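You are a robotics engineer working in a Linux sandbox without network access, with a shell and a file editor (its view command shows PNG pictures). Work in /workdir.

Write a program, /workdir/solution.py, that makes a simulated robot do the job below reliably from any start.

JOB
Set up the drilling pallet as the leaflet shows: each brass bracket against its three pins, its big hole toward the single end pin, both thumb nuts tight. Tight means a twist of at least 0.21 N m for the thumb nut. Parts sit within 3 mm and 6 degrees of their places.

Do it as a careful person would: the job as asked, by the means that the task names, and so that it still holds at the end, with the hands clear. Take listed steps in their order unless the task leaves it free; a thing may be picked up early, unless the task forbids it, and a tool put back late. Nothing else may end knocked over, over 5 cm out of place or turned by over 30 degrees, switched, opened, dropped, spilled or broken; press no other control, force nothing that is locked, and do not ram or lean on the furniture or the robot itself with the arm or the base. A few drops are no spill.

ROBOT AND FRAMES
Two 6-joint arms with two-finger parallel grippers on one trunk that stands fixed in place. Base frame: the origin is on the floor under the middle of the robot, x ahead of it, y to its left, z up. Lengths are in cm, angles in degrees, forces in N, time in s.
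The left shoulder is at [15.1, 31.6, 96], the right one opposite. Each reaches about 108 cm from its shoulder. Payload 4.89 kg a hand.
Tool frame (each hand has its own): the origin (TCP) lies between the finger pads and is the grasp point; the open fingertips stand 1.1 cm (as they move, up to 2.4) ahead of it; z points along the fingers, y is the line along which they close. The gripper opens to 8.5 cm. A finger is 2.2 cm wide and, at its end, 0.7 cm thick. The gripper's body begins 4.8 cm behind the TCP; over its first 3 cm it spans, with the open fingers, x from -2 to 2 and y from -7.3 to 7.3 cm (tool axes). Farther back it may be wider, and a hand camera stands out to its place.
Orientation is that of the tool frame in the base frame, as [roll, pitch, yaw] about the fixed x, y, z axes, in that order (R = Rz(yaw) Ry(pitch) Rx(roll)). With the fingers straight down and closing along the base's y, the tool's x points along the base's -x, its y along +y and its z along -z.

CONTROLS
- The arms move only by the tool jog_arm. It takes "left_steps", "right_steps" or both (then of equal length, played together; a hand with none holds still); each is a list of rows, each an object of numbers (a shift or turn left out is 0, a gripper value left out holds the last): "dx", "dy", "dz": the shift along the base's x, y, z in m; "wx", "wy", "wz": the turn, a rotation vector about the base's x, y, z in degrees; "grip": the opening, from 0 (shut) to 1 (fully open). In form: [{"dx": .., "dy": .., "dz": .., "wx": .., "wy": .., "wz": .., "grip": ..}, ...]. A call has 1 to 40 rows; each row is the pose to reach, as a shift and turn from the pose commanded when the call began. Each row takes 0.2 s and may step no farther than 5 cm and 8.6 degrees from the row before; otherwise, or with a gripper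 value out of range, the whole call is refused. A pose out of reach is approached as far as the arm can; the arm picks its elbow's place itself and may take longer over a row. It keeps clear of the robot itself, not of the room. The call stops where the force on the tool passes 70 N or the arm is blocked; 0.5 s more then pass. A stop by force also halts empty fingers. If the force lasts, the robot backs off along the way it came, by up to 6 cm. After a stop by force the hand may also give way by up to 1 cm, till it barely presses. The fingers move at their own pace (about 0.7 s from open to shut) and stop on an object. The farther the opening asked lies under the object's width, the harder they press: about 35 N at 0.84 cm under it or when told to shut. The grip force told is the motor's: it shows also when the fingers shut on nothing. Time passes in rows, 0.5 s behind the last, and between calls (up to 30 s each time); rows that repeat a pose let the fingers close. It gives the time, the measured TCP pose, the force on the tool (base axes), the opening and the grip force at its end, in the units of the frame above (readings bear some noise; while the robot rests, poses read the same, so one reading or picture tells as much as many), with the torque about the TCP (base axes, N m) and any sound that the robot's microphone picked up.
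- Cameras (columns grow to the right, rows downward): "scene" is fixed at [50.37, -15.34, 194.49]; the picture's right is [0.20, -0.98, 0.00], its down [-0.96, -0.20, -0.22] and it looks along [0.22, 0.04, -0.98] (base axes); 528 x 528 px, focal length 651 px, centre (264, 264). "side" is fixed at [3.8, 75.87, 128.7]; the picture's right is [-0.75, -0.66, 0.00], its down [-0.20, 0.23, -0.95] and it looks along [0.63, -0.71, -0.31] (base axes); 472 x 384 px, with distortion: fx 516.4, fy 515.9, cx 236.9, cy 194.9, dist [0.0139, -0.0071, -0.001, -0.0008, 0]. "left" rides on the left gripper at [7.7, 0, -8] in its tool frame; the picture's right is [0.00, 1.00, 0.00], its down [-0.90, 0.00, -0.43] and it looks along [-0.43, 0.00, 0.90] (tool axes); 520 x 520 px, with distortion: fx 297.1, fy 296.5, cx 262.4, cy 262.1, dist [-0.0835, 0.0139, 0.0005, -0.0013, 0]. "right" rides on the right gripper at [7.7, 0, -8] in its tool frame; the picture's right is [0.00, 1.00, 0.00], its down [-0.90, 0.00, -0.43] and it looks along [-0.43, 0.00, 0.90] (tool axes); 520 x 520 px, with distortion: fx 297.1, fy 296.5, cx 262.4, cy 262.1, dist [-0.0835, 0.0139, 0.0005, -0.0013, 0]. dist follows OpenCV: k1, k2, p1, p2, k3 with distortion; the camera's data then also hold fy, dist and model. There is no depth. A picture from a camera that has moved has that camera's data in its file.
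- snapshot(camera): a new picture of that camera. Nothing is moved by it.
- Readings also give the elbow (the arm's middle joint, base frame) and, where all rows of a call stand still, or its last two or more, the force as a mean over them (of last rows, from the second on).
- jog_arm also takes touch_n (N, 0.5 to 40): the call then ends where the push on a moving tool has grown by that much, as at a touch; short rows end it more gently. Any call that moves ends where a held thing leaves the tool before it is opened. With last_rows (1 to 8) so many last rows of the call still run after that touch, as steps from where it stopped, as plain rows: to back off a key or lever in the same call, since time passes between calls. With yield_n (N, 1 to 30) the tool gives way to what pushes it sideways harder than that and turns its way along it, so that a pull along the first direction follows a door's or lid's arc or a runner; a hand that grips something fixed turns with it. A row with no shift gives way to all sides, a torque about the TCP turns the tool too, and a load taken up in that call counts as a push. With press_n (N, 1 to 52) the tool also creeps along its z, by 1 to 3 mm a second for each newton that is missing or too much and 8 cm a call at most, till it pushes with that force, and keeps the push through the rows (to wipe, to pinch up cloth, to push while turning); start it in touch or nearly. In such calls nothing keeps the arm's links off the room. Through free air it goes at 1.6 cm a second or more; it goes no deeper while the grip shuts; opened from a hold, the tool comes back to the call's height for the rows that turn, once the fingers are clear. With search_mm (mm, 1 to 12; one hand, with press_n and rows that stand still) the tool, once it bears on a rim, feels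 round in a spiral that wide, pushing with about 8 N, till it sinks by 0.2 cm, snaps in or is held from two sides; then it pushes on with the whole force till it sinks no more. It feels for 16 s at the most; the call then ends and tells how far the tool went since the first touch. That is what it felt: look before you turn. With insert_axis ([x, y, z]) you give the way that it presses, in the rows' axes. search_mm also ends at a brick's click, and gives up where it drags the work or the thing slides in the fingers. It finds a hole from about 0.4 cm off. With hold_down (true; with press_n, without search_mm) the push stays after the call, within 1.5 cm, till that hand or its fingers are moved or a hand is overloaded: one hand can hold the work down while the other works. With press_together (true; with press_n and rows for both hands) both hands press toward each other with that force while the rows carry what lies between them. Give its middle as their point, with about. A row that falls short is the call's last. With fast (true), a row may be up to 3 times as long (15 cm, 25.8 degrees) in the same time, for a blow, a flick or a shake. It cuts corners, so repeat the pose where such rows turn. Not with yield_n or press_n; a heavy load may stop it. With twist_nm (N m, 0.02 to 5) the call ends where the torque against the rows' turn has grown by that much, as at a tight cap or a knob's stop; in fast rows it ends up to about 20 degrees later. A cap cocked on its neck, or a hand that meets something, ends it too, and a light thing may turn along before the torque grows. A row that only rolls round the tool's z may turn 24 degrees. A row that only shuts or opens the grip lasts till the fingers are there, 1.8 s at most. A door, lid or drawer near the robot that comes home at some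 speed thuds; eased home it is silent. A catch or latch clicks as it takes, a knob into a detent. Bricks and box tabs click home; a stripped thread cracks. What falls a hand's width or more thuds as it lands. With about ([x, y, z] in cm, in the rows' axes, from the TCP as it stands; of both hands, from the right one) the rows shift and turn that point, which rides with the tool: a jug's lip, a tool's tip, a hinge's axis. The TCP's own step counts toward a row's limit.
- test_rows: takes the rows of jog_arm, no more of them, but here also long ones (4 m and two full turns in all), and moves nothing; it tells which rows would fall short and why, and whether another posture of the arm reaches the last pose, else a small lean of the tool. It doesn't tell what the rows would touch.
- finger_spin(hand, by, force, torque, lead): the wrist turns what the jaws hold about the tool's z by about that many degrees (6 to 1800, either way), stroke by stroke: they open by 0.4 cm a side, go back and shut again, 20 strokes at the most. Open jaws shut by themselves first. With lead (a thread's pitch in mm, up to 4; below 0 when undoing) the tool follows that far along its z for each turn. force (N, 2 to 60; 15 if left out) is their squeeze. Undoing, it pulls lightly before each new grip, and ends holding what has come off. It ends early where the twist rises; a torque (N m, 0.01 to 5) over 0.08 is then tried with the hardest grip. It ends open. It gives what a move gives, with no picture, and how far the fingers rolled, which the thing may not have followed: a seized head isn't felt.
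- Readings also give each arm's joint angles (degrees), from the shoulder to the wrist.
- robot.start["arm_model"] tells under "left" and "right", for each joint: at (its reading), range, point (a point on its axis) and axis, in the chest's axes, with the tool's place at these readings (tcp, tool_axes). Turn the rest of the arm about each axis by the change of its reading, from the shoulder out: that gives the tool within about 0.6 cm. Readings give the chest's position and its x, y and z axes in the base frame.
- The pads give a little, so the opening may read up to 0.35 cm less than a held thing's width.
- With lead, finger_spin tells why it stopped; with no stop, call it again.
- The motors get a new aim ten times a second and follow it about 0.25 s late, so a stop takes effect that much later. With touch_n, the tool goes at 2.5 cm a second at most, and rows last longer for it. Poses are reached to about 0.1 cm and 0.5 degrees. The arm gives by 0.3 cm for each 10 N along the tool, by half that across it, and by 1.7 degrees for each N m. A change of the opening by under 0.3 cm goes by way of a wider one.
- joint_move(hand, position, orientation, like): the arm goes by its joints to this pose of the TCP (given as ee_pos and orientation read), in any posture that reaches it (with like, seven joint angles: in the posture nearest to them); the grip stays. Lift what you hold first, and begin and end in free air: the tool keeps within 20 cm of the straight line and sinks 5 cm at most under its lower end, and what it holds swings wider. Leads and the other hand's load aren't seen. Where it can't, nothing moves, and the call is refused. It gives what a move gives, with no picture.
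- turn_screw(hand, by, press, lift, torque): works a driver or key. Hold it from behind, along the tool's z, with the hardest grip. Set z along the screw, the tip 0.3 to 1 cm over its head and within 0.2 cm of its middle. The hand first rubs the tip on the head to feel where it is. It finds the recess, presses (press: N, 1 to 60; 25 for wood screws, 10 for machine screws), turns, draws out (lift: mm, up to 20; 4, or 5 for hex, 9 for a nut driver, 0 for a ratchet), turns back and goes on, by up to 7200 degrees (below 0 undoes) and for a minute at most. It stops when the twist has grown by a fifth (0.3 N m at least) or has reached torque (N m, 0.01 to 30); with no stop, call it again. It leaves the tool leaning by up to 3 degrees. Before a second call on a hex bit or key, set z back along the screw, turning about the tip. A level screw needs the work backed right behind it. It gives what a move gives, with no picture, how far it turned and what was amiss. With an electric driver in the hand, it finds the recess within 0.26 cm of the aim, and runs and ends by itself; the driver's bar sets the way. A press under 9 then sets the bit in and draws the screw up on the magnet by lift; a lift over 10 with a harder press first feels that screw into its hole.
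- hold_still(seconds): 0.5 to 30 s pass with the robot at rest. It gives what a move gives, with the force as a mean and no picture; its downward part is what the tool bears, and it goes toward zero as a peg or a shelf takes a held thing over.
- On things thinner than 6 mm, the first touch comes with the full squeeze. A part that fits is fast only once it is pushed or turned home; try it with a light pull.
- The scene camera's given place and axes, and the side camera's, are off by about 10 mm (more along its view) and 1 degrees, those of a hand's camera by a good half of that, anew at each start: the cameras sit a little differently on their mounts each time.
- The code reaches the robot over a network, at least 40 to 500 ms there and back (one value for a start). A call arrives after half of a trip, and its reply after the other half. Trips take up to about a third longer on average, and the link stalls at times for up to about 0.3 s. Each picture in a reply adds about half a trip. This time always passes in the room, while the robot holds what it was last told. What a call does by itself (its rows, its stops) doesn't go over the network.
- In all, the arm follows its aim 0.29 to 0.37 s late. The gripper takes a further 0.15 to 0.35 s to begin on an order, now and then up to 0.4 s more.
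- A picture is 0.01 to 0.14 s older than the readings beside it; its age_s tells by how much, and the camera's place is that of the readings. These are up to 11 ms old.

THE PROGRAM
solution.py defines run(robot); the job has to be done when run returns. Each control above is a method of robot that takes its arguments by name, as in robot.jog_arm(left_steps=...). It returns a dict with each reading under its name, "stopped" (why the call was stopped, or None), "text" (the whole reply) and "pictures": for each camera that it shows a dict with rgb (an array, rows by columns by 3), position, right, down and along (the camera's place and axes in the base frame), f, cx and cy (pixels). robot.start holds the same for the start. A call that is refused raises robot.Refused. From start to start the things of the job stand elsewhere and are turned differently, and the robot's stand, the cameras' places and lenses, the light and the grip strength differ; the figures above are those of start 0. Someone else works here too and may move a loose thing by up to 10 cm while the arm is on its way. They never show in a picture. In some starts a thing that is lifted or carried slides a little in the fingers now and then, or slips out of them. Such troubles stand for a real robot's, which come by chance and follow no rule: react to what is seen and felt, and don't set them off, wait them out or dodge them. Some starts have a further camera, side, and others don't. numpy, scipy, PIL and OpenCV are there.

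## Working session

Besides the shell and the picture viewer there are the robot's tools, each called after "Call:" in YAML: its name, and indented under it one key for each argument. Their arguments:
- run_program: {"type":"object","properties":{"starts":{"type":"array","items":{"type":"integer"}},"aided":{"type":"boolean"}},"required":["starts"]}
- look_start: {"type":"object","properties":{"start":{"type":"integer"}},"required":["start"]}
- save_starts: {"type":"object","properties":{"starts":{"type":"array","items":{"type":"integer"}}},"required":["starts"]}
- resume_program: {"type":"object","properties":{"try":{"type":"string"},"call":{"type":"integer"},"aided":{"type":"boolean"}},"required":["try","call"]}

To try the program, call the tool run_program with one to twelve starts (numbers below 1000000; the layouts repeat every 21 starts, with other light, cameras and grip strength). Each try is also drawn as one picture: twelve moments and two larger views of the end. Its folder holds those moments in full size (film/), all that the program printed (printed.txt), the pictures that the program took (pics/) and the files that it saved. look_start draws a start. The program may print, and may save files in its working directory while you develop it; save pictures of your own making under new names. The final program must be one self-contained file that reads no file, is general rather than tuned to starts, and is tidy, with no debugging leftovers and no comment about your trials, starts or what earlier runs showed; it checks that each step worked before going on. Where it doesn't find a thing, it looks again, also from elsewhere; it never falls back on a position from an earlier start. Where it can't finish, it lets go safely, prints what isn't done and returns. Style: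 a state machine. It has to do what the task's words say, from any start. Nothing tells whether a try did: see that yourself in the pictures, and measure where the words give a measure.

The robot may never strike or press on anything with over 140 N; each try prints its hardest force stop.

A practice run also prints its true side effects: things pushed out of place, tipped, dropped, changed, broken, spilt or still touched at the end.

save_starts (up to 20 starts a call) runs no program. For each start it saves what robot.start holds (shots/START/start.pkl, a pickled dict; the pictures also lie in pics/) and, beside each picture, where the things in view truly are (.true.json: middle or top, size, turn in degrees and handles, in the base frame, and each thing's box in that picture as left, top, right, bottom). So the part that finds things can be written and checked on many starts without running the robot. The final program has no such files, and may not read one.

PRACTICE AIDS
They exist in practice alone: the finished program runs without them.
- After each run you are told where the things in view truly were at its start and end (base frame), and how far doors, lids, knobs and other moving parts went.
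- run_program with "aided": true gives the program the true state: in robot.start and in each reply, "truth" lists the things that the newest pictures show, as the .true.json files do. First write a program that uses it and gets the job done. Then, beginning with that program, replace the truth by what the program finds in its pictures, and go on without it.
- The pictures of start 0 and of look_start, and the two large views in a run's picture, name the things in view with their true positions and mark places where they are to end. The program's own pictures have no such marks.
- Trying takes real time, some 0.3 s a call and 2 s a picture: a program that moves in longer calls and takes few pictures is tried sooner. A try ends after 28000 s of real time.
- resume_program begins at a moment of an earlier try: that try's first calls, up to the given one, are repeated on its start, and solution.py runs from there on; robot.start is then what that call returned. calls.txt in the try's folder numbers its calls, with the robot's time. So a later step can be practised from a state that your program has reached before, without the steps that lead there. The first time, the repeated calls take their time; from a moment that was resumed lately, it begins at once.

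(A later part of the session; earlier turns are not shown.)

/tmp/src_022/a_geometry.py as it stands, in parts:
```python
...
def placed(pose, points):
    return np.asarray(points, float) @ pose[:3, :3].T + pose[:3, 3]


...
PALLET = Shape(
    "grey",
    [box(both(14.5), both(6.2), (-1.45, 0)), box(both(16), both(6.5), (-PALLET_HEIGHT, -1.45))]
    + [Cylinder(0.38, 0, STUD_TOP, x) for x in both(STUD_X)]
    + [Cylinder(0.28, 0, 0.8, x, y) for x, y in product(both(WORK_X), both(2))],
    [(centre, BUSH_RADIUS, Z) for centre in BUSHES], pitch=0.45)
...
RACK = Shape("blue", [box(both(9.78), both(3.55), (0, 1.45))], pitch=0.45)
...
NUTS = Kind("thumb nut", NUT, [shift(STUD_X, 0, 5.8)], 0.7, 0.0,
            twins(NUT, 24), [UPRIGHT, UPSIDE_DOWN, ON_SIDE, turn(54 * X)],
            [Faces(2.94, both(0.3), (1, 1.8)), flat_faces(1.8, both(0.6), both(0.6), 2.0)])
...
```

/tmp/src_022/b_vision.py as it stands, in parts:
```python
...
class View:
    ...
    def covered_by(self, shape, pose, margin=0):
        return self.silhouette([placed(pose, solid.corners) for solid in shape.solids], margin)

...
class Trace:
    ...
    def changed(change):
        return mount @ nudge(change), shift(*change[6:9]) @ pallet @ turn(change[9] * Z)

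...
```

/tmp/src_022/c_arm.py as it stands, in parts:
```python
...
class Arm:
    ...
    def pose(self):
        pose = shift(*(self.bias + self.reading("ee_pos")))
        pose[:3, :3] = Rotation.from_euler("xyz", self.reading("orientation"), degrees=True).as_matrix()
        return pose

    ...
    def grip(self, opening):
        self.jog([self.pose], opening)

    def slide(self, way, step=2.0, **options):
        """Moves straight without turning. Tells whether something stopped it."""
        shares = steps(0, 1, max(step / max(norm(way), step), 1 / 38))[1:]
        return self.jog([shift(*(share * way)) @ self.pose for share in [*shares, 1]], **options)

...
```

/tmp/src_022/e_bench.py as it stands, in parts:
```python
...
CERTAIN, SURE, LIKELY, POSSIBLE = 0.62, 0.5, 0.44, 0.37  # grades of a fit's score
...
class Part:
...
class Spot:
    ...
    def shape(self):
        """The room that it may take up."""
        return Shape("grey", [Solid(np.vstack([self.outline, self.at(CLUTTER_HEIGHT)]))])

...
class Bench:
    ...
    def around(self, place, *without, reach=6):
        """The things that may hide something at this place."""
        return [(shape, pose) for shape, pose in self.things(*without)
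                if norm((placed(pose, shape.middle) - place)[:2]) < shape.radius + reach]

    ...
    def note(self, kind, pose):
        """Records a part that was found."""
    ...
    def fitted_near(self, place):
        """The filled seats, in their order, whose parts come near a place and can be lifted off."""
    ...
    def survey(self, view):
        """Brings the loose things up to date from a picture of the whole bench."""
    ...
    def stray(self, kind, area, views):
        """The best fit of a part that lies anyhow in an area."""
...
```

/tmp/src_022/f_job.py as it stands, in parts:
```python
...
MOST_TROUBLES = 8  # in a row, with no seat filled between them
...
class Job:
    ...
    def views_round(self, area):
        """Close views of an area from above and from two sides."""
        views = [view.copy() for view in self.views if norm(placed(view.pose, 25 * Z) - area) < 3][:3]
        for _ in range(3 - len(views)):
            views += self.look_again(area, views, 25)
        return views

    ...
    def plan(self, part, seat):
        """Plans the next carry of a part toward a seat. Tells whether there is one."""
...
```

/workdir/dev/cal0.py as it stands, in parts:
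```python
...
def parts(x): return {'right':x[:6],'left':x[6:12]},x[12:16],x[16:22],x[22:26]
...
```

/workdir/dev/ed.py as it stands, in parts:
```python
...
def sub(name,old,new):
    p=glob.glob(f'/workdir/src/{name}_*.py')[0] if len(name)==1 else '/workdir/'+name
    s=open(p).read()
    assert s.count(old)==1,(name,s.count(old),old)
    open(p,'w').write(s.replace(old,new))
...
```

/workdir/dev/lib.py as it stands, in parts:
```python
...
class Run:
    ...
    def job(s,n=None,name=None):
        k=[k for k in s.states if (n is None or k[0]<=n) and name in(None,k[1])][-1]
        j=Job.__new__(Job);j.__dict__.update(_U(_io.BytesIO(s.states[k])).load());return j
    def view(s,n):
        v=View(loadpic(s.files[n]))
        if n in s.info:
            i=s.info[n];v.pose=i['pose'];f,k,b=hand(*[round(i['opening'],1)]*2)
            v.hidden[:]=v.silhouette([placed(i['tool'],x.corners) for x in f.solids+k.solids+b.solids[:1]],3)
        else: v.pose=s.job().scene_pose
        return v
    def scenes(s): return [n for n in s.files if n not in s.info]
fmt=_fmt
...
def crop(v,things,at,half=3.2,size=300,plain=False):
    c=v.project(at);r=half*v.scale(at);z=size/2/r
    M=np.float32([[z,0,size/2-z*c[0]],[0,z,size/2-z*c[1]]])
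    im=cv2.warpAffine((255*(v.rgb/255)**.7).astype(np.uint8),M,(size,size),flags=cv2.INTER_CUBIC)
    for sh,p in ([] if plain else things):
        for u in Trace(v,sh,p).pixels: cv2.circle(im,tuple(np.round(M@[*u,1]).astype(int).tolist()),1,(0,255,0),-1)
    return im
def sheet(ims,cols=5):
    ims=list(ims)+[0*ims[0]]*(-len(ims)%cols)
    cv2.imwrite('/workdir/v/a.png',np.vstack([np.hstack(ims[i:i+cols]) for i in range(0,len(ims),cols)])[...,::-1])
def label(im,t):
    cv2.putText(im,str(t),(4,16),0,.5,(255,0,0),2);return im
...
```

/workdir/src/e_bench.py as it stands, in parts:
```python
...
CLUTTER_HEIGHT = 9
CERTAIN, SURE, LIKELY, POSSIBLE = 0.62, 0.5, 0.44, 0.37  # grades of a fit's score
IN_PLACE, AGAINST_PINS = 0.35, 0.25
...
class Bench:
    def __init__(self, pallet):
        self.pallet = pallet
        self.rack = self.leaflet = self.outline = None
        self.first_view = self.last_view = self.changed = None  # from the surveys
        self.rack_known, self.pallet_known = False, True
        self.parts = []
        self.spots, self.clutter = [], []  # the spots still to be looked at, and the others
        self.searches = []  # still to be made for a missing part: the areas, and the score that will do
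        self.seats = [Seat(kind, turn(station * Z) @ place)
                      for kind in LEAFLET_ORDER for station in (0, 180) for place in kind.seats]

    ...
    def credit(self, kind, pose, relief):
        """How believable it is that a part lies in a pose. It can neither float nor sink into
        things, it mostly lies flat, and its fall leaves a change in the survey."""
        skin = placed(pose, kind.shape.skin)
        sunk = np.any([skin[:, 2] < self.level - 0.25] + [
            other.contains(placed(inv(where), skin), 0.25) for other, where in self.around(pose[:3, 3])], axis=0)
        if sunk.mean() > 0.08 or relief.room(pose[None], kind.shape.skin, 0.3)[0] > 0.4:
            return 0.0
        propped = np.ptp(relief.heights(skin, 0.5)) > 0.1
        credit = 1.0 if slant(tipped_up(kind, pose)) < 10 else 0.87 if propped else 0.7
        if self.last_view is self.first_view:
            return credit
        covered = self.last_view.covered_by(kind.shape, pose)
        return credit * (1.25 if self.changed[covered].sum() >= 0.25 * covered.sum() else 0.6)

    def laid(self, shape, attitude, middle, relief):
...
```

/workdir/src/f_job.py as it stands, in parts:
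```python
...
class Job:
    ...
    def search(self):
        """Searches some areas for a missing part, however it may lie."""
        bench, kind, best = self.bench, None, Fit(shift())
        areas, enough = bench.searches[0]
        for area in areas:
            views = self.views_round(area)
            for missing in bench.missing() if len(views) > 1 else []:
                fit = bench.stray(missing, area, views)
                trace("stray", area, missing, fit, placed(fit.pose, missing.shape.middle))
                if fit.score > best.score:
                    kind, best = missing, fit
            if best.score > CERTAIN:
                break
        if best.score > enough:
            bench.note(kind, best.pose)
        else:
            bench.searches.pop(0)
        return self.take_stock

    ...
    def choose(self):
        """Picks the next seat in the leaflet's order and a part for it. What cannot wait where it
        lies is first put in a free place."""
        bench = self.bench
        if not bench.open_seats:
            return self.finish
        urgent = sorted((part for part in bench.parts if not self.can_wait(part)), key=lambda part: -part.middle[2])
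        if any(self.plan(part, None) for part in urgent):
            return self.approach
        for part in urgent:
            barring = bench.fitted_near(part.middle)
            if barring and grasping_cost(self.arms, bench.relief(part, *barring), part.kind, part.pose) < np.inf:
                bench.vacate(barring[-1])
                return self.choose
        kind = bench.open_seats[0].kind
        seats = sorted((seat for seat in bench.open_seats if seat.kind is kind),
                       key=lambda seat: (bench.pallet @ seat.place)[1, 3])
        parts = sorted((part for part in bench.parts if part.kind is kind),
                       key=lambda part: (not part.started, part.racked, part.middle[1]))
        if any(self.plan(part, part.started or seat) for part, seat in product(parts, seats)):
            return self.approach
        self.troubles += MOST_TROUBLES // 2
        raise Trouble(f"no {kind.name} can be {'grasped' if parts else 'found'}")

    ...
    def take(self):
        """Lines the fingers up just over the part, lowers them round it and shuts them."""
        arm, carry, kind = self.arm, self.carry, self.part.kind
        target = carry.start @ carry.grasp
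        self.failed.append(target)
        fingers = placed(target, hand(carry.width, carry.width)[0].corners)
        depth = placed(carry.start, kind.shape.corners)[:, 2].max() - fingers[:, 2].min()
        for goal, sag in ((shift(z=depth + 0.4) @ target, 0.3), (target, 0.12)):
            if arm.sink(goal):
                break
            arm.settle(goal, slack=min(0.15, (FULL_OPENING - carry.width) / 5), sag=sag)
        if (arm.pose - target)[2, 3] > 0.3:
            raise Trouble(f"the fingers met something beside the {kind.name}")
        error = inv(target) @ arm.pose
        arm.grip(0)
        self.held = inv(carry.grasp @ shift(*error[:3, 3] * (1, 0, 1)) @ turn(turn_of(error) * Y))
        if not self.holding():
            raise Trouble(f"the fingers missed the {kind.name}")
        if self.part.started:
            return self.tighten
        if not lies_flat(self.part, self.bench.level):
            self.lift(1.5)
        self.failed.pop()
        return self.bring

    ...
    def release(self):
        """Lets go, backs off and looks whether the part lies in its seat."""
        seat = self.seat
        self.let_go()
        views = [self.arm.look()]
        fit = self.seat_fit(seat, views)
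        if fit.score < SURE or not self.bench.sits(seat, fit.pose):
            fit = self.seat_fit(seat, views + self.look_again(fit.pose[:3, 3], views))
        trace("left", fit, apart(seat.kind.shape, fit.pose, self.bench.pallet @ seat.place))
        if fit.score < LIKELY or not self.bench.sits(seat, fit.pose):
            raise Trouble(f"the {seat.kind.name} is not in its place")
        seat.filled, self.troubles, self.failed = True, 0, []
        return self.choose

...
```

```bash
cd /workdir; dev/lg 22 23 474 500 230 | grep -v '\.snap\|\.jog_'; grep == runs/022_start23/log.txt | tail -3 | cut -c1-300; cd dev; python3 - <<'E'
from lib import *
r=Run(22,23);sc=r.scenes();print(sc)
j=r.job(496,'choose')
n=[s for s in sc if s>480][0]
a,b=r.view(sc[0]),r.view(n)
sheet([label(crop(a,[],j.bench.middle,32,700),sc[0]),label(crop(b,[],j.bench.middle,32,700),n)],2)
E
```

```text
478 1293s DROPPING thumb nut [ 1.15 -5.85 -0.  ]
480 1296s !! TROUBLE the thumb nut slipped
490 1314s inspected bracket <(84.32,-26.62,77.41 y179.6 t0.0) e0.69 h0.82 c0.58 v0.78 S0.58> 0.07
496 1332s inspected bracket <(84.63,-6.46,77.41 y-0.6 t0.0) e0.67 h0.63 c0.61 v0.83 S0.58> 0.06
496 1332s inspected thumb nut <(84.77,-10.19,82.25 y89.8 t0.0) e0.20 h0.13 c0.48 v1.00 S0.15> 0.57
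496 1332s    cpu 5.26
496 1332s stray [ 84.46 -25.54  76.21] thumb nut <(86.11,-20.95,77.66 y-16.3 t90.0) e0.54 h0.00 c1.00 v0.38 S0.67> [ 85.87 -21.81  77.66]
496 1332s    cpu 24.96
496 1332s CARRY thumb nut inf (86.11,-20.95,77.66 y-16.3 t90.0)
496 1332s CARRY thumb nut inf (86.11,-20.95,77.66 y-16.3 t90.0)
496 1332s !! TROUBLE no thumb nut can be grasped
496 1332s    cpu 56.10
512 1396s == choose
512 1396s == recover
512 1396s == report
[3, 66, 99, 106, 167, 194, 305, 415, 484, 500]
```

View /workdir/v/a.png

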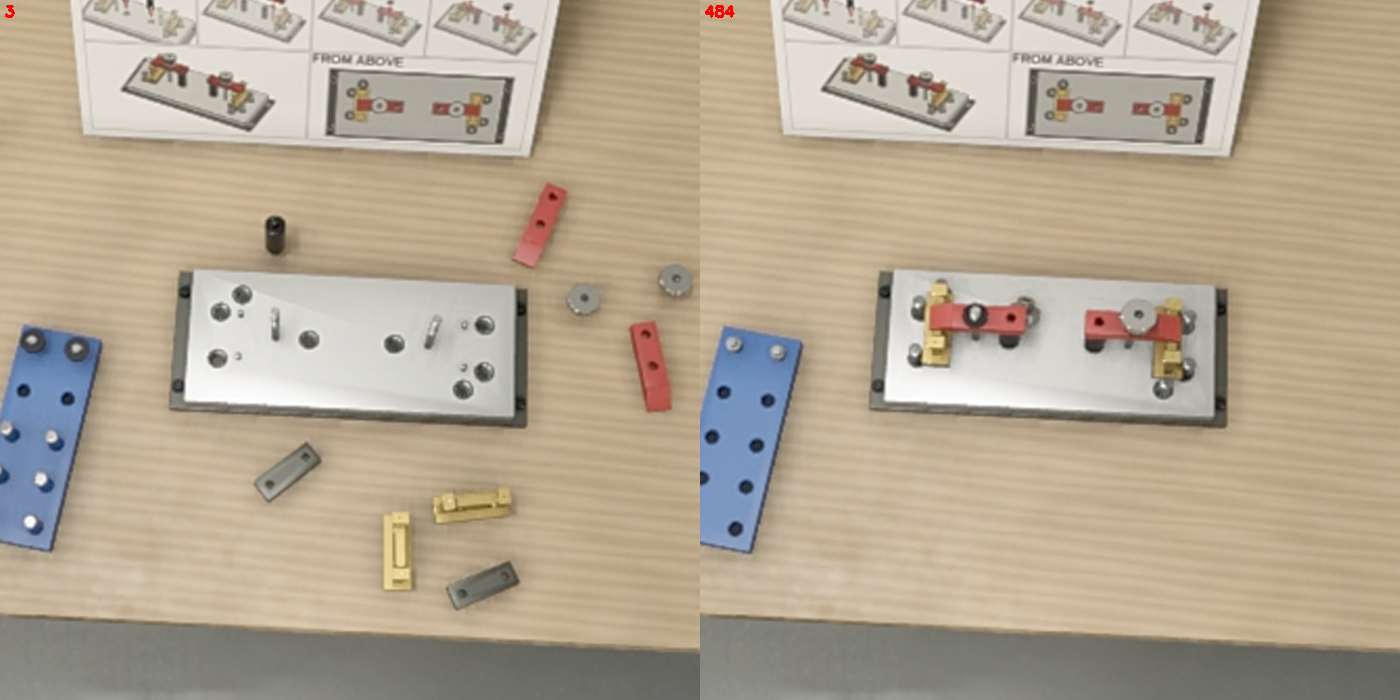

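```bash
cd /workdir/dev; cat t_search.py; cat > t_nut.py <<'E'
from lib import *
r=Run(22,23);j=r.job(496,'search')
j.views=[r.view(n) for n in sorted(r.info) if 484<=n<=496]
for area in j.bench.stations:
    vs=j.views_round(area)
    f=j.bench.stray(NUTS,area,vs);print(fmt(area),fmt(f),f.credit)
p=Part(NUTS,f.pose);j.bench.parts.append(p)
j.plan(p,None)
print([s.kind.name for s in j.bench.fitted_near(p.middle)])
E
python3 t_nut.py; cd ..; grep -h " stray " runs/02[12]*/log.txt | sed 's/.*\] \([a-z ]*\) <.* e\(.*\)> .*/\1 e\2/' | awk '{print $NF, $0}' | sort | cut -d' ' -f2- | tail -42 | paste - - | column -t -s$'\t'
```

```text
"""replays recorded stray searches whose old score was over a bound: t_search.py BOUND run:start[:last call]"""
from lib import *
import re
cv2.setNumThreads(1)
K={k.name:k for k in LEAFLET_ORDER}
for a in sys.argv[2:]:
    run,st,*last=map(int,a.split(':'));R=Run(run,st);sc=R.scenes();first=R.view(sc[0]);seen=set()
    for l in open(R.dir+'/log.txt'):
        m=re.match(r' *(\d+) \d+s stray \[(.*?)\] (.*?) <.* t([\d.]+)\).*S(\d\.\d+)> \[(.*)\]',l)
        if not m or float(m[5])<float(sys.argv[1]) or last and int(m[1])>last[0]: continue
        n=int(m[1]);area=np.array(m[2].split(),float);k=K[m[3]];old=np.array(m[6].split(),float)
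        s=max(x for x in sc if x<=n);v=R.view(s)
        b=R.job(n,'search').bench;b.first_view,b.last_view,b.changed=first,v,v.differs_from(first)
        if s not in seen: seen.add(s);print(a,s,'new',[p[:2].round(1).tolist() for p in b.new_places(v)])
        ms=[x for x in R.info if s<x<=n and norm(placed(R.info[x]['pose'],25*Z)-area)<3][-3:]
        t=time.time();f=b.stray(k,area,[R.view(x) for x in ms]);mid=placed(f.pose,k.shape.middle)
        print('   ',n,k.name[:5],f'old {m[5]} t{m[4]} new {f.score:.2f} x{f.credit:.2f} t{slant(f.pose[:3,2]):.0f}',mid.round(1),f'moved {norm(mid-old):.2f} {time.time()-t:.0f}s',flush=True)
[ 84.465 -25.538  76.214] <(86.11,-20.95,77.66 y-16.3 t90.0) e0.54 h0.00 c1.00 v0.38 S0.54> 1.0
[84.509 -7.538 76.214] <(87.42,-14.05,78.56 y0.4 t135.9) e0.70 h0.67 c0.95 v0.92 S0.61> 0.87
CARRY thumb nut 11.39 (87.42,-14.05,78.56 y0.4 t135.9) right False 2.94 (71.48,-5.54,75.81 y15.0 t180.0) tool (87.32,-13.89,79.80 y165.3 t174.0) (70.55,-5.79,76.62 y-165.0 t135.0)
['heel post', 'strap clamp', 'washer']bash: column: command not found
```

```bash
cd /workdir; for f in runs/022*/log.txt; do grep -h " stray " $f | sed "s/^ *\([0-9]*\) .*\] \([a-z ]*\) <.* e\(.*\)> .*/$(echo $f | cut -c15-16) \1 \2 e\3/"; done | awk '{print $NF, $0}' | sort | cut -d' ' -f2- ; grep -n -B2 -A22 "^class Fit" src/b_vision.py; grep -n -A22 "def differs_from" src/b_vision.py
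```

```text
19 318 bracket e0.17 h0.32 c0.00 v0.91 S0.04
41 569 thumb nut e0.13 h0.00 c0.69 v0.60 S0.07
41 639 strap clamp e0.28 h0.00 c0.00 v0.68 S0.07
19 167 locating pin e0.14 h0.00 c0.98 v0.87 S0.08
23 181 locating pin e0.29 h0.00 c0.96 v0.66 S0.12
41 198 locating pin e0.31 h0.00 c0.63 v0.78 S0.14
28 118 locating pin e0.32 h0.00 c0.65 v0.73 S0.15
59 185 rest block e0.12 h0.01 c0.77 v0.60 S0.15
28 487 thumb nut e0.27 h0.00 c0.76 v0.88 S0.16
25 96 locating pin e0.43 h0.00 c1.00 v0.58 S0.18
28 130 locating pin e0.40 h0.00 c0.17 v0.99 S0.19
32 157 locating pin e0.44 h0.00 c0.94 v0.79 S0.19
41 75 locating pin e0.34 h0.00 c0.99 v0.49 S0.20
28 136 locating pin e0.36 h0.00 c1.00 v0.70 S0.21
28 124 locating pin e0.42 h0.00 c0.99 v0.81 S0.25
32 319 heel post e0.23 h0.00 c0.75 v1.00 S0.27
32 157 locating pin e0.48 h0.00 c1.00 v0.46 S0.29
41 198 locating pin e0.48 h0.00 c1.00 v0.77 S0.29
41 137 locating pin e0.50 h0.00 c1.00 v0.47 S0.30
41 75 locating pin e0.52 h0.00 c1.00 v0.50 S0.31
25 96 locating pin e0.56 h0.00 c1.00 v0.51 S0.34
25 284 heel post e0.33 h0.00 c0.73 v1.00 S0.39
41 598 washer e0.53 h0.00 c0.61 v0.27 S0.50
23 128 locating pin e0.51 h0.00 c0.91 v0.85 S0.64
23 496 thumb nut e0.54 h0.00 c1.00 v0.38 S0.67
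32 161 locating pin e0.83 h0.00 c0.34 v1.00 S0.68
41 202 locating pin e0.85 h0.00 c0.35 v1.00 S0.71
25 100 locating pin e0.82 h0.00 c0.48 v1.00 S0.78
32 69 locating pin e0.72 h0.00 c0.83 v0.89 S0.78
41 80 locating pin e0.76 h0.00 c0.57 v0.91 S0.78
19 167 locating pin e0.65 h0.00 c0.87 v0.80 S0.81
19 262 bracket e0.74 h0.73 c0.88 v0.81 S0.81
21 191 rest block e0.65 h0.63 c0.83 v1.00 S0.81
41 569 thumb nut e0.65 h0.29 c0.95 v0.86 S0.81
19 318 bracket e0.67 h0.26 c0.85 v0.70 S0.84
41 598 washer e0.83 h0.63 c0.75 v0.77 S0.87
21 94 locating pin e0.71 h0.00 c0.88 v0.90 S0.88
28 487 thumb nut e0.76 h0.82 c0.75 v0.66 S0.91
21 421 washer e0.84 h0.56 c0.65 v1.00 S0.93
21 452 washer e0.84 h0.60 c0.66 v1.00 S0.94
19 83 locating pin e0.76 h0.00 c0.91 v0.91 S0.95
21 637 washer e0.84 h0.67 c0.69 v1.00 S0.96
21 574 washer e0.85 h0.55 c0.68 v1.00 S0.97
21 543 washer e0.87 h0.60 c0.67 v1.00 S0.98
32 319 heel post e0.78 h0.00 c0.97 v0.83 S0.98
21 512 washer e0.89 h0.58 c0.65 v1.00 S0.99
25 284 heel post e0.80 h0.00 c0.98 v0.95 S1.00
28 354 strap clamp e0.90 h0.59 c0.65 v0.86 S1.00
41 639 strap clamp e0.92 h0.88 c0.85 v0.79 S1.00
59 305 heel post e0.81 h0.00 c0.95 v0.96 S1.01
28 142 locating pin e0.83 h0.00 c0.81 v1.00 S1.04
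21 606 washer e0.92 h0.72 c0.69 v1.00 S1.05
59 185 rest block e0.87 h0.50 c0.96 v0.88 S1.09
23 181 locating pin e0.89 h0.00 c0.93 v0.62 S1.11
41 137 locating pin e0.91 h0.00 c1.00 v0.86 S1.14
165-
166-@dataclass
167:class Fit:
168-    pose: np.ndarray
169-    edges: float = 0.0  # share of the outline that lies on edges of the picture
170-    holes: float = 0.0  # the same for the holes alone
171-    colour: float = 0.0  # share of the silhouette that has the shape's colour
172-    seen: float = 0.0  # share of the outline that nothing hides
173-    credit: float = 1.0  # what other evidence says for or against it
174-
175-    @property
176-    def score(self):
177-        return self.credit * self.edges * (0.4 + 0.6 * min(self.colour / 0.8, 1)) * min(self.seen / 0.3, 1)
178-
179-
180-def freedom(shifts=(), turns=()):
181-    """The ways a pose may change; the length of each vector is the change to be expected."""
182-    return np.array([np.r_[v, 0, 0, 0] for v in shifts] + [np.r_[0, 0, 0, v] for v in turns]).T
183-
184-
185-SLIDING = freedom((X, Y), [10 * Z])
186-TUMBLING = freedom((X, Y, Z), (15 * X, 15 * Y, 15 * Z))
187-
188-
189-class Trace:
113:    def differs_from(self, earlier):
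114-        """Which pixels have changed since an earlier view by the same fixed camera."""
115-        change = cv2.GaussianBlur(np.log((self.rgb + 20) / (earlier.rgb + 20)), (0, 0), 0.8)
116-        return abs(change - np.median(change, (0, 1))).max(2) > 0.12
117-
118-    @cached_property
119-    def grey(self):
120-        return self.rgb.mean(2)
121-
122-    @cached_property
123-    def gradients(self):
124-        tone = cv2.GaussianBlur(np.sqrt(self.rgb + 10) * 24, (0, 0), 0.6)
125-        return [cv2.Scharr(tone, -1, *order, scale=1 / 32) for order in ((1, 0), (0, 1))]
126-
127-    @cached_property
128-    def edge_maps(self):
129-        """For each direction, how clearly an edge runs across it near each pixel."""
130-        gx, gy = self.gradients
131-        xx, xy, yy = (gx * gx).mean(2), (gx * gy).mean(2), (gy * gy).mean(2)
132-        floor = cv2.dilate(xx + yy, disc(1)) + 30
133-        maps = []
134-        for angle in np.arange(EDGE_BINS) * 2 * np.pi / EDGE_BINS:
135-            along = np.maximum((xx - yy) * np.cos(angle) + 2 * xy * np.sin(angle), 0)
```

```bash
cd /workdir/dev; cat ed.py; python3 - <<'E'
from ed import sub
sub('e','''CERTAIN, SURE, LIKELY, POSSIBLE = 0.62, 0.5, 0.44, 0.37  # grades of a fit's score''',
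'''PLAIN, CERTAIN, SURE, LIKELY, POSSIBLE = 0.75, 0.62, 0.5, 0.44, 0.37  # grades of a fit's score''')
sub('e','''        self.searches = []  # still to be made for a missing part: the areas, and the score that will do
''','''        self.searches = []  # still to be made for a missing part: the areas, and the score that will do
        self.doubted = []  # the places that searches have led to since a seat was last filled
''')
sub('e','''        things, it mostly lies flat, and its fall leaves a change in the survey."""''',
'''        things, it mostly lies flat, and its fall leaves a change in the survey unless other parts
        hide it. A place that has been tried in vain counts for less."""''')
sub('e','''        if self.last_view is self.first_view:
            return credit
        covered = self.last_view.covered_by(kind.shape, pose)
        return credit * (1.25 if self.changed[covered].sum() >= 0.25 * covered.sum() else 0.6)
''','''        credit *= 0.85 ** sum(norm(placed(pose, kind.shape.middle) - place) < 1 for place in self.doubted[-3:])
        covered = shown = self.last_view.covered_by(kind.shape, pose)
        for other, where in self.around(pose[:3, 3]):
            if other not in (PALLET, RACK):
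                shown = shown & ~self.last_view.covered_by(other, where)
        if self.last_view is self.first_view or shown.sum() <= 0.3 * covered.sum():
            return credit
        return credit * (1.25 if self.changed[shown].mean() >= 0.25 else 0.6)
''')
sub('f','''            if best.score > CERTAIN:
                break
        if best.score > enough:
            bench.note(kind, best.pose)
''','''            if best.score > PLAIN:
                break
        if best.score > enough:
            bench.note(kind, best.pose)
            bench.doubted.append(placed(best.pose, kind.shape.middle))
''')
sub('f','''        self.troubles += MOST_TROUBLES // 2
''','''        self.troubles += 2
        bench.parts = [part for part in bench.parts if part not in urgent]
''')
sub('f','''        seat.filled, self.troubles, self.failed = True, 0, []''','''        seat.filled, self.troubles, self.failed, self.bench.doubted = True, 0, [], []''')
sub('f','''        """Lines the fingers up just over the part, lowers them round it and shuts them."""''',
'''        """Lines the fingers up just over the part, lowers them round it and shuts them. Round a
        thin part they go down till they feel what it lies on."""''')
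sub('f','''        error = inv(target) @ arm.pose
        arm.grip(0)''','''        if depth < 0.4:
            arm.slide(-0.3 * Z, 0.04, touch_n=2)
        error = inv(target) @ arm.pose
        arm.grip(0)''')
E
grep -n -A8 "def covered_by" ../src/b_vision.py; grep -n -A30 "^class Shape" ../src/a_geometry.py; cat drop.py; cat hook.py
```

```text
import glob
def sub(name,old,new):
    p=glob.glob(f'/workdir/src/{name}_*.py')[0] if len(name)==1 else '/workdir/'+name
    s=open(p).read()
    assert s.count(old)==1,(name,s.count(old),old)
    open(p,'w').write(s.replace(old,new))
def between(name,a,b,new):
    """replace from the start of a up to (not including) b"""
    p=glob.glob(f'/workdir/src/{name}_*.py')[0] if len(name)==1 else '/workdir/'+name
    s=open(p).read()
    assert s.count(a)==1,(name,s.count(a),a)
    i=s.index(a);j=s.index(b,i+1) if b else len(s)
    open(p,'w').write(s[:i]+new+s[j:])
110:    def covered_by(self, shape, pose, margin=0):
111-        return self.silhouette([placed(pose, solid.corners) for solid in shape.solids], margin)
112-
113-    def differs_from(self, earlier):
114-        """Which pixels have changed since an earlier view by the same fixed camera."""
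115-        change = cv2.GaussianBlur(np.log((self.rgb + 20) / (earlier.rgb + 20)), (0, 0), 0.8)
116-        return abs(change - np.median(change, (0, 1))).max(2) > 0.12
117-
118-    @cached_property
157:class Shape:
158-    """Convex bodies, the mouths (centre, radius, normal) of holes in them, and a colour."""
159-
160-    def __init__(self, tint, solids, holes=(), pitch=0.25):
161-        self.tint, self.solids, self.pitch = tint, solids, pitch
162-        self.holes = [(np.array(c, float), n, circle(c, r, n, 0.12)) for c, r, n in holes]
163-        self.corners = np.vstack([solid.corners for solid in solids])
164-        self.middle = (self.corners.min(0) + self.corners.max(0)) / 2
165-        self.radius = norm(self.corners - self.middle, axis=1).max()
166-
167-    @cached_property
168-    def skin(self):
169-        return np.vstack([solid.skin(self.pitch) for solid in self.solids])
170-
171-    def cuts(self, eye, points, reach=1.0):
172-        return np.any([solid.cuts(eye, points, reach) for solid in self.solids], axis=0)
173-
174-    def contains(self, points, depth):
175-        return np.any([(points @ solid.planes[:, :3].T + solid.planes[:, 3]).max(1) < -depth
176-                       for solid in self.solids], axis=0)
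177-
178-    def outline(self, eye):
179-        """The edges seen from the eye: points, normals across the line of sight (outward on
180-        the contour), and which of the points lie on the contour and which round a hole."""
181-        edges = [edge for solid in self.solids for edge in solid.edges(eye)]
182-        plain = sum(len(edge[0]) for edge in edges)
183-        edges += [rim for centre, normal, rim in self.holes if unit(eye - centre) @ normal > 0.25]
184-        points, tangents = (np.vstack(column) for column in zip(*edges))
185-        seen = np.flatnonzero(~self.cuts(eye, points))
186-        points = points[seen]
187-        normals = unit(np.cross(tangents[seen], points - eye))

# ======== dev: lets parts fall on purpose, to exercise the recovery
_travel = Arm.travel; _D = dict(rng=None, done=set())
_G["cap"] = 3300
_DROP = {PINS: 0.35, BLOCKS: 0.2, BRACKETS: 0.25, POSTS: 0.3, STRAPS: 0.2, WASHERS: 0.4, NUTS: 0.5}
def _travel2(self, target, relief, opening=None, load=None):
    j = _G["job"]
    if _D["rng"] is None: _D["rng"] = np.random.default_rng(int(self.robot.start["pictures"]["scene"]["rgb"].sum()))
    r = _D["rng"]
    key = len(j.bench.open_seats) if j.bench else 0
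    if load is None or key in _D["done"] or not j.carry.seats: return _travel(self, target, relief, opening, load)
    _D["done"].add(key)
    if r.random() > _DROP[j.part.kind]: return _travel(self, target, relief, opening, load)
    back = (self.pose - target)[:3, 3] * (1, 1, 0)
    off = unit(back) * min(norm(back), r.choice([r.uniform(0.2, 6), r.uniform(0, norm(back)), max(0, norm(back) - r.uniform(0.3, 5))]))
    target = shift(*off) @ target
    room = min(relief.room(target[None], load, 1.5)[0], relief.hand_room(target[None], self.opening, self.opening + 1, 1.5)[0])
    _travel(self, shift(z=max(0, 1.8 - room)) @ target, relief, opening, load)
    trace("DROPPING", j.part.kind, off); print("DROP", j.part.kind.name, _G["n"])
    self.grip(self.opening + 0.6); self.grip(0)
Arm.travel = _travel2


# ======== development hook (not part of the final program)
import pickle as _pk, time as _time, zlib as _zl, base64 as _b64, io as _io, traceback as _tb, weakref as _wr, resource as _rs
cv2.setNumThreads(1)
np.set_printoptions(suppress=True, linewidth=200, precision=2)
_LOG = open("log.txt", "w"); _G = dict(n=0, t=0, truth=None, views=[], job=None)
def _fmt(a):
    if isinstance(a, Fit): return f"<{_fmt(a.pose)} e{a.edges:.2f} h{a.holes:.2f} c{a.colour:.2f} v{a.seen:.2f} S{a.score:.2f}>"
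    if isinstance(a, np.ndarray) and a.shape == (4, 4): return f"({a[0,3]:.2f},{a[1,3]:.2f},{a[2,3]:.2f} y{heading(a[:3,0]):.1f} t{slant(a[:3,2]):.1f})"
    if isinstance(a, (float, np.floating)): return f"{a:.2f}"
    if isinstance(a, Kind): return a.name
    if isinstance(a, (list, tuple)): return "[" + " ".join(map(_fmt, a)) + "]"
    return str(a)
def trace(*a):
    print(f"{_G['n']:3d} {_G['t']:.0f}s", *map(_fmt, a), file=_LOG, flush=True)
class _P(_pk.Pickler):
    def persistent_id(s, o):
        if isinstance(o, _Spy): return "robot"
        if isinstance(o, View) or isinstance(o, np.ndarray) and o.size > 100000: return "_NONE"
        if isinstance(o, (Kind, Shape)):
            for k, v in globals().items():
                if v is o: return k
        if isinstance(o, type) and globals().get(o.__name__) is o: return o.__name__
class _U(_pk.Unpickler):
    def persistent_load(s, k): return _G["robot"] if k == "robot" else globals()[k]
class _Spy:
    def __init__(s, r): s._r = r; s.start = r.start; s.Refused = r.Refused
    def __getattr__(s, name):
        def call(**kw):
            r = getattr(s._r, name)(**kw); _G["n"] += 1; _G["t"] = r.get("time", _G["t"])
            if "truth" in r: _G["truth"] = r["truth"]
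            if name == "snapshot": trace("  .snap", kw["camera"])
            else:
                side = kw.get("hand") or ("left" if "left_steps" in kw else "right")
                trace("  ." + name[:4], side[0], len(kw.get(side + "_steps", ())), {k: v for k, v in kw.items() if "steps" not in k} or "", r[side + "_ee_pos"], "F", r[side + "_wrist_force"], "T", r[side + "_ft_torque"], "o", r[side + "_opening"], r["stopped"] or "", {k: v for k, v in r.items() if not k.startswith(("left", "right", "chest", "text", "truth", "time", "stopped", "pictures"))} or "")
            return r
        return call
_look = Arm.look
def _look2(self):
    v = _look(self); _G["views"].append(dict(n=_G["n"], side=self.side, pose=v.pose, tool=self.pose, opening=self.opening, truth=_G["truth"], view=_wr.ref(v))); return v
def _poses():
    for v in _G["views"]:
        if v["view"](): v["pose"] = v["view"]().pose
def _dump():
    _pk.dump(dict(views=[{k: x for k, x in v.items() if k != "view"} for v in _G["views"]], states=_STATES), open("dump.pkl", "wb"))
Arm.look = _look2
def _state(job):
    d = dict(job.__dict__); d["views"] = []
    for k, v in d.items():
        if isinstance(v, (View, Relief)) or callable(v) and k != "robot": d[k] = None
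    f = _io.BytesIO(); _P(f).dump(d); return f.getvalue()
_STATES = {}; _NONE = None
def _wrap(name):
    f = getattr(Job, name)
    def g(self):
        _G["job"] = self; _STATES[_G["n"], name] = _state(self); t = _time.process_time()
        trace("==", name); _poses()
        if _G["t"] + _time.process_time() > _G.get("cap", 2300): print("DEV CAP"); return None
        if name == "choose": _dump()
        try: return f(self)
        except Trouble as e: trace("!! TROUBLE", e); raise
        finally:
            if _time.process_time() - t > 5: trace("   cpu", _time.process_time() - t)
    g.__name__ = name
    setattr(Job, name, g)
_names = list(Job.__dict__)
for _n in _names[_names.index("find_pallet"):]:
    if callable(Job.__dict__[_n]) and Job.__dict__[_n].__code__.co_argcount == 1: _wrap(_n)
_run = run; _RESUME = None
def run(robot):
    robot = _G["robot"] = _Spy(robot)
    if _RESUME:
        _G["n"], name, blob = _RESUME
        robot.start = dict(robot.start, pictures={s: dict(position=[0, 0, 0], right=X, down=Y, along=Z) for s in ("left", "right")})
        robot.start.setdefault("arm_model", {s: dict(point=[[0, 0, 0]]) for s in ("left", "right")})
        def first(self):
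            self.__dict__.update(_U(_io.BytesIO(_zl.decompress(_b64.b64decode(blob)))).load())
            for a in self.arms: a.reply = robot.start
            _G["job"] = self
            return getattr(self, name)
        Job.find_pallet = first
    try: _run(robot)
    except Exception: trace(_tb.format_exc()); raise
    finally:
        _STATES[_G["n"], "end"] = _state(_G["job"])
        _dump()
        print("calls", _G["n"], "time", _G["t"], "cpu", round(_time.process_time()), "MB", _rs.getrusage(0).ru_maxrss // 1024)
```

```bash
cd /workdir/dev; nproc; sed -i 's/b.first_view,b.last_view,b.changed=first/b.doubted=[];b.first_view,b.last_view,b.changed=first/' t_search.py; (for s in 19 21 23 25 28 32 41 59; do echo 22:$s; done | timeout 560 xargs -P 4 -I{} sh -c 'OMP_NUM_THREADS=1 python3 t_search.py 0.28 {} > /tmp/ts_{}.txt 2>&1'); for s in 19 21 23 25 28 32 41 59; do echo == $s; grep -v " new \[" /tmp/ts_22:$s.txt | cut -c1-110; done
```

```text
2
== 19
    83 locat old 0.95 t0.0 new 0.95 x1.25 t0 [ 78.8 -21.4  78.2] moved 0.01 10s
    167 locat old 0.81 t0.0 new 0.81 x1.25 t0 [80.6 -1.  76.7] moved 0.00 21s
    262 brack old 0.81 t13.5 new 0.81 x1.09 t13 [ 82.3 -23.2  78.9] moved 0.00 70s
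    318 brack old 0.84 t0.0 new 0.84 x1.25 t0 [83.4 -7.2 79.3] moved 0.00 67s
== 21
    94 locat old 0.88 t90.0 new 0.88 x1.25 t90 [93.6  9.1 74.7] moved 0.01 19s
    191 rest  old 0.81 t0.0 new 0.80 x1.25 t0 [ 78.4 -34.3  74.7] moved 0.01 22s
    421 washe old 0.93 t0.0 new 0.93 x1.25 t0 [100.9 -12.9  74.3] moved 0.00 3s
    452 washe old 0.94 t0.0 new 0.94 x1.25 t0 [100.9 -12.7  74.3] moved 0.01 4s
    512 washe old 0.99 t0.0 new 0.99 x1.25 t0 [101.1 -12.6  74.3] moved 0.01 3s
    543 washe old 0.98 t0.0 new 0.98 x1.25 t0 [103.6 -19.4  74.3] moved 0.01 4s
    574 washe old 0.97 t0.0 new 0.97 x1.25 t0 [103.7 -19.2  74.3] moved 0.01 4s
    606 washe old 1.05 t0.0 new 1.05 x1.25 t0 [104.  -19.3  74.3] moved 0.01 3s
    637 washe old 0.96 t0.0 new 0.96 x1.25 t0 [104.1 -19.3  74.3] moved 0.01 3s
== 23
    128 locat old 0.64 t90.0 new 0.64 x1.25 t90 [ 71.8 -23.7  74.6] moved 0.01 19s
    181 locat old 1.11 t0.0 new 1.11 x1.25 t0 [85.6 -2.5 78.1] moved 0.01 12s
    496 thumb old 0.67 t90.0 new 0.58 x1.00 t90 [ 85.5 -21.7  77.7] moved 0.43 48s
== 25
    96 locat old 0.34 t90.0 new 0.33 x0.60 t90 [87.4 -5.6 76.8] moved 0.03 22s
    100 locat old 0.78 t0.0 new 0.78 x1.25 t0 [79.3  6.5 77.4] moved 0.01 22s
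    284 heel  old 0.39 t90.0 new 0.39 x1.25 t90 [ 81.7 -15.4  77.2] moved 0.01 33s
    284 heel  old 1.00 t90.0 new 1.00 x1.25 t90 [ 82.2 -14.2  77.2] moved 0.01 16s
== 28
    142 locat old 1.04 t0.0 new 1.04 x1.25 t0 [ 75.3 -17.3  75.9] moved 0.01 10s
    354 strap old 1.00 t90.0 new 1.00 x1.25 t90 [93.7 -8.  77.3] moved 0.00 43s
    487 thumb old 0.91 t54.0 new 0.74 x1.00 t54 [89.4 -7.2 82.7] moved 0.00 45s
== 32
    69 locat old 0.78 t126.0 new 0.78 x1.09 t126 [87.  11.4 75.6] moved 0.01 20s
    157 locat old 0.29 t90.0 new 0.29 x0.60 t90 [87.5 -0.7 76.9] moved 0.01 18s
    161 locat old 0.68 t0.0 new 0.68 x1.25 t0 [88.7 16.9 77.4] moved 0.01 18s
    319 heel  old 0.98 t90.0 new 0.98 x1.25 t90 [79.6 -9.1 77.2] moved 0.01 18s
== 41
    75 locat old 0.31 t0.0 new 0.35 x0.60 t90 [ 86.4 -22.5  76.8] moved 1.80 18s
    80 locat old 0.78 t0.0 new 0.78 x1.25 t0 [91.8  8.9 77.4] moved 0.00 20s
    137 locat old 0.30 t0.0 new 0.39 x0.60 t10 [ 85.7 -21.7  77.8] moved 0.49 21s
    137 locat old 1.14 t0.0 new 1.14 x1.25 t0 [87.  -2.5 78.1] moved 0.00 16s
    198 locat old 0.29 t0.0 new 0.29 x0.60 t0 [87.3  0.3 78.1] moved 0.01 9s
    202 locat old 0.71 t0.0 new 0.71 x1.25 t0 [92.6 11.8 77.4] moved 0.00 10s
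    569 thumb old 0.81 t180.0 new 0.80 x1.25 t180 [92.  -8.2 77.1] moved 0.01 21s
    598 washe old 0.50 t0.0 new 0.48 x1.00 t0 [ 89.8 -22.6  78.3] moved 0.05 8s
    598 washe old 0.87 t40.2 new 0.70 x0.87 t40 [89.7 -5.9 82.5] moved 0.01 9s
    639 strap old 1.00 t13.8 new 1.00 x1.09 t14 [85.6 -6.3 77.8] moved 0.01 30s
== 59
    185 rest  old 1.09 t90.0 new 1.09 x1.25 t90 [88.7 -2.5 77.3] moved 0.01 13s
    305 heel  old 1.01 t90.0 new 1.01 x1.25 t90 [ 84.2 -10.2  77.2] moved 0.00 5s
```

```bash
cd /workdir; cat dev/build.py; echo 'Bench.doubted = []' > dev/patch.py; python3 dev/build.py dev/patch.py resume runs/022_start21 421 choose; python3 -c "import solution"; sed -n 419,424p runs/022_start21/calls.txt | cut -c1-120
```

```text
"""build.py [final] | [extra.py ...] [resume RUN CALL [STATE]]"""
import sys,glob,re,pickle,zlib,base64
a=sys.argv[1:]
src=''.join(open(f).read() for f in sorted(glob.glob('/workdir/src/*.py')))
if a==['final']:
    src=re.sub(r'^ *trace\(.*\n','',src,flags=re.M)
else:
    src+=open('/workdir/dev/hook.py').read()
    for f in a:
        if f.endswith('.py'): src+=open(f).read()
    if 'resume' in a:
        r=a[a.index('resume')+1:]
        d='/workdir/runs/'+r[0];S=pickle.load(open(d+'/dump.pkl','rb'))['states']
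        k=[k for k in S if k[0]==int(r[1])][0];print(d,k)
        src+=f"\n_RESUME=({k[0]},{(r[2] if r[2:] else k[1])!r},{base64.b64encode(zlib.compress(S[k]))!r})\n"
open('/workdir/solution.py','w').write(src)
419 1089.7 s snapshot
420 1093.3 s jog_arm
421 1093.6 s snapshot
422 1102.0 s jog_arm
423 1102.4 s snapshot
424 1105.8 s jog_armTraceback (most recent call last):
  File "/workdir/dev/build.py", line 13, in <module>
    d='/workdir/runs/'+r[0];S=pickle.load(open(d+'/dump.pkl','rb'))['states']
                                          ~~~~^^^^^^^^^^^^^^^^^^^^
FileNotFoundError: [Errno 2] No such file or directory: '/workdir/runs/runs/022_start21/dump.pkl'
```

```bash
cd /workdir; python3 dev/build.py dev/patch.py resume 022_start21 421 && python3 -c "import solution" && echo ok
```

```text
/workdir/runs/022_start21 (421, 'take_stock')
ok
```

Call:
resume_program:
  try: "022_start21"
  call: 421

```text
start 21: the program ran to its end; ended at 1710 s after 103 calls; force stops 0; side effects: none; picture: runs/023_start21/film.png
truly, at the start (base frame, cm): locating pin middle [86.1, 16.4, 76.3], turned -86.0 degrees; locating pin middle [89.9, 16.7, 76.3], turned -86.0 degrees; locating pin middle [93.6, 16.9, 76.3], turned -86.0 degrees; heel post middle [75.6, 0.6, 77.1], turned 161.0 degrees; rest block middle [67.7, -21.1, 74.6], turned -47.0 degrees; brass bracket middle [76.9, -15.2, 75.8], turned -94.0 degrees; strap clamp middle [100.0, -22.5, 74.6], turned -99.0 degrees; thick washer middle [102.1, 17.5, 76.8], turned -86.0 degrees; locating pin middle [86.3, 12.4, 76.3], turned -86.0 degrees; locating pin middle [90.1, 12.7, 76.3], turned -86.0 degrees; locating pin middle [93.9, 12.9, 76.3], turned -86.0 degrees; heel post middle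 [70.8, 10.1, 77.1], turned -160.0 degrees; rest block middle [73.7, -39.2, 74.6], turned 144.0 degrees; brass bracket middle [76.8, -27.0, 75.8], turned -62.0 degrees; strap clamp middle [76.6, -7.8, 74.6], turned -144.0 degrees; thick washer middle [102.4, 13.5, 76.8], turned -86.0 degrees
truly, at the end (base frame, cm): locating pin middle [93.5, -1.5, 76.7], turned -135.0 degrees; locating pin middle [91.7, 0.4, 76.7], turned -120.0 degrees; locating pin middle [87.3, 0.4, 76.7], turned -150.0 degrees; heel post middle [89.5, -15.3, 78.0], turned -124.0 degrees; rest block middle [89.5, -1.5, 76.8], turned -90.0 degrees; brass bracket middle [89.6, -1.4, 79.2], turned -90.0 degrees; strap clamp middle [89.5, -4.9, 81.0], turned -90.0 degrees; thick washer middle [89.6, -4.7, 81.8], turned -84.0 degrees; locating pin middle [91.7, -23.4, 76.7], turned -30.0 degrees; locating pin middle [87.3, -23.4, 76.7], turned -76.0 degrees; locating pin middle [85.5, -21.5, 76.7], turned -91.0 degrees; heel post middle [89.5, -7.7, 78.0], turned 147.0 degrees; rest block middle [89.5, -21.5, 76.8], turned 90.0 degrees; brass bracket middle [89.4, -21.6, 79.2], turned 90.0 degrees; strap clamp middle [89.5, -18.2, 81.0], turned 90.0 degrees; thick washer middle [89.5, -18.3, 81.8], turned -146.0 degrees
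Trouble: the thumb nut is not where it was
Done: the pallet is set up and both thumb nuts are tight.
calls 524 time 1709.5 cpu 27 MB 282
```

```bash
cd /workdir; dev/lg 23 21 421 436 200; dev/tr 23 21
```

```text
421 0s CARRY washer 9.44 (100.85,-12.88,74.11 y-0.0 t0.0) right True 2.30 (89.47,-18.32,81.71 y104.9 t0.0) tool (100.75,-12.93,76.86 y30.0 t160.0) (89.50,-18.43,84.46 y104.9 t160.0)
422 1102s   .jog_ r 18  [100.79 -12.91 81.92] F [0.30 -0.40 0.00] T [0.02 -0.01 0.01] o 3.07  
423 1102s   .snap right
423 1102s aim <(100.89,-12.87,74.11 y30.0 t0.0) e0.99 h0.96 c0.89 v1.00 S0.99> 0.04
424 1106s   .jog_ r 11 {touch_n: 6} [100.77 -12.91 77.53] F [0.60 0.10 0.10] T [-0.01 -0.02 0.00] o 3.07  
425 1108s   .jog_ r 4 {touch_n: 6} [100.76 -12.90 76.80] F [0.10 -0.20 -0.70] T [0.00 0.01 0.01] o 3.07  
426 1111s   .jog_ r 9 {touch_n: 2} [100.80 -12.93 76.57] F [0.70 -0.40 0.80] T [0.01 0.02 -0.01] o 3.07 ST 9 : touch
427 1112s   .jog_ r 1  [100.80 -12.93 76.67] F [0.10 -0.20 2.20] T [-0.05 -0.02 0.01] o 2.13  
428 1116s   .jog_ r 13  [89.42 -18.43 87.19] F [0.20 -0.80 -1.20] T [-0.03 0.00 -0.01] o 2.13  
429 1118s   .jog_ r 6 {touch_n: 6} [89.60 -18.42 85.48] F [-0.10 0.40 0.40] T [-0.01 -0.06 0.01] o 2.13  
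430 1119s   .jog_ r 2  [89.44 -18.44 85.61] F [1.00 -0.90 0.90] T [0.03 -0.02 0.01] o 2.13  
430 1119s over [-0.04 -0.03  1.44]
431 1122s   .jog_ r 8 {touch_n: 6} [89.48 -18.44 84.27] F [0.40 0.10 0.80] T [0.00 -0.01 0.00] o 2.13 ST 8 : touch
431 1122s in [-0.   -0.03  0.1 ]
432 1124s   .jog_ r 1  [89.48 -18.44 84.27] F [-0.40 -0.10 1.00] T [-0.02 -0.01 0.02] o 2.56  
433 1125s   .jog_ r 4  [89.51 -18.41 89.28] F [0.60 -0.20 0.40] T [-0.01 0.02 -0.03] o 2.56  
434 1125s   .snap right
434 1125s left <(89.54,-18.23,81.71 y-90.1 t0.0) e0.97 h0.89 c0.79 v0.88 S0.96> 0.11
434 1125s CARRY washer 1.99 (102.04,17.45,76.71 y3.7 t0.0) left True 2.30 (89.51,-4.72,81.71 y-15.1 t0.0) tool (101.32,17.59,78.96 y168.7 t160.0) (88.80,-4.53,83.96 y164.9 t160.0)
435 1132s   .jog_ r 14  [42.00 -45.97 99.88] F [-0.50 0.50 0.00] T [-0.02 -0.02 0.02] o 2.56  
436 1137s   .jog_ l 17  [101.24 17.57 83.80] F [-1.20 0.30 0.50] T [0.05 0.00 0.01] o 3.14  
476 !! TROUBLE the thumb nut is not where it was
484 spot [ 95.0 -41.0  75.1] 2 thumb nut <(95.2,-40.9,74.1 y-0.0 t0.0) e0.71 S0.71>
490 inspected bracket <(89.2,-21.5,77.5 y178.2 t0.0) e0.47 S0.40> 0.20
497 CARRY thumb nut 0.64 (95.2,-40.9,74.1 y-0.0 t0.0) right True 2.94 lean 175.0 175.0
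508 spun 0.19 True
511 spun -0.11 True
517 spun 0.43 False
520 gauged -0.16
```

```bash
cd /workdir; free -m; cat /sys/fs/cgroup/memory.max 2>/dev/null; df -h /workdir | tail -1; du -sh runs; cp -r src /tmp/src_023; python3 dev/build.py && python3 -c "import solution" && grep -c "_DROP\|_RESUME=(" solution.py
```

```text
               total        used        free      shared  buff/cache   available
Mem:            3984         312        3708          13         176        3671
Swap:              0           0           0
/dev/vda        252G  3.4G   78G   5% /
1.8G	runs
0
```

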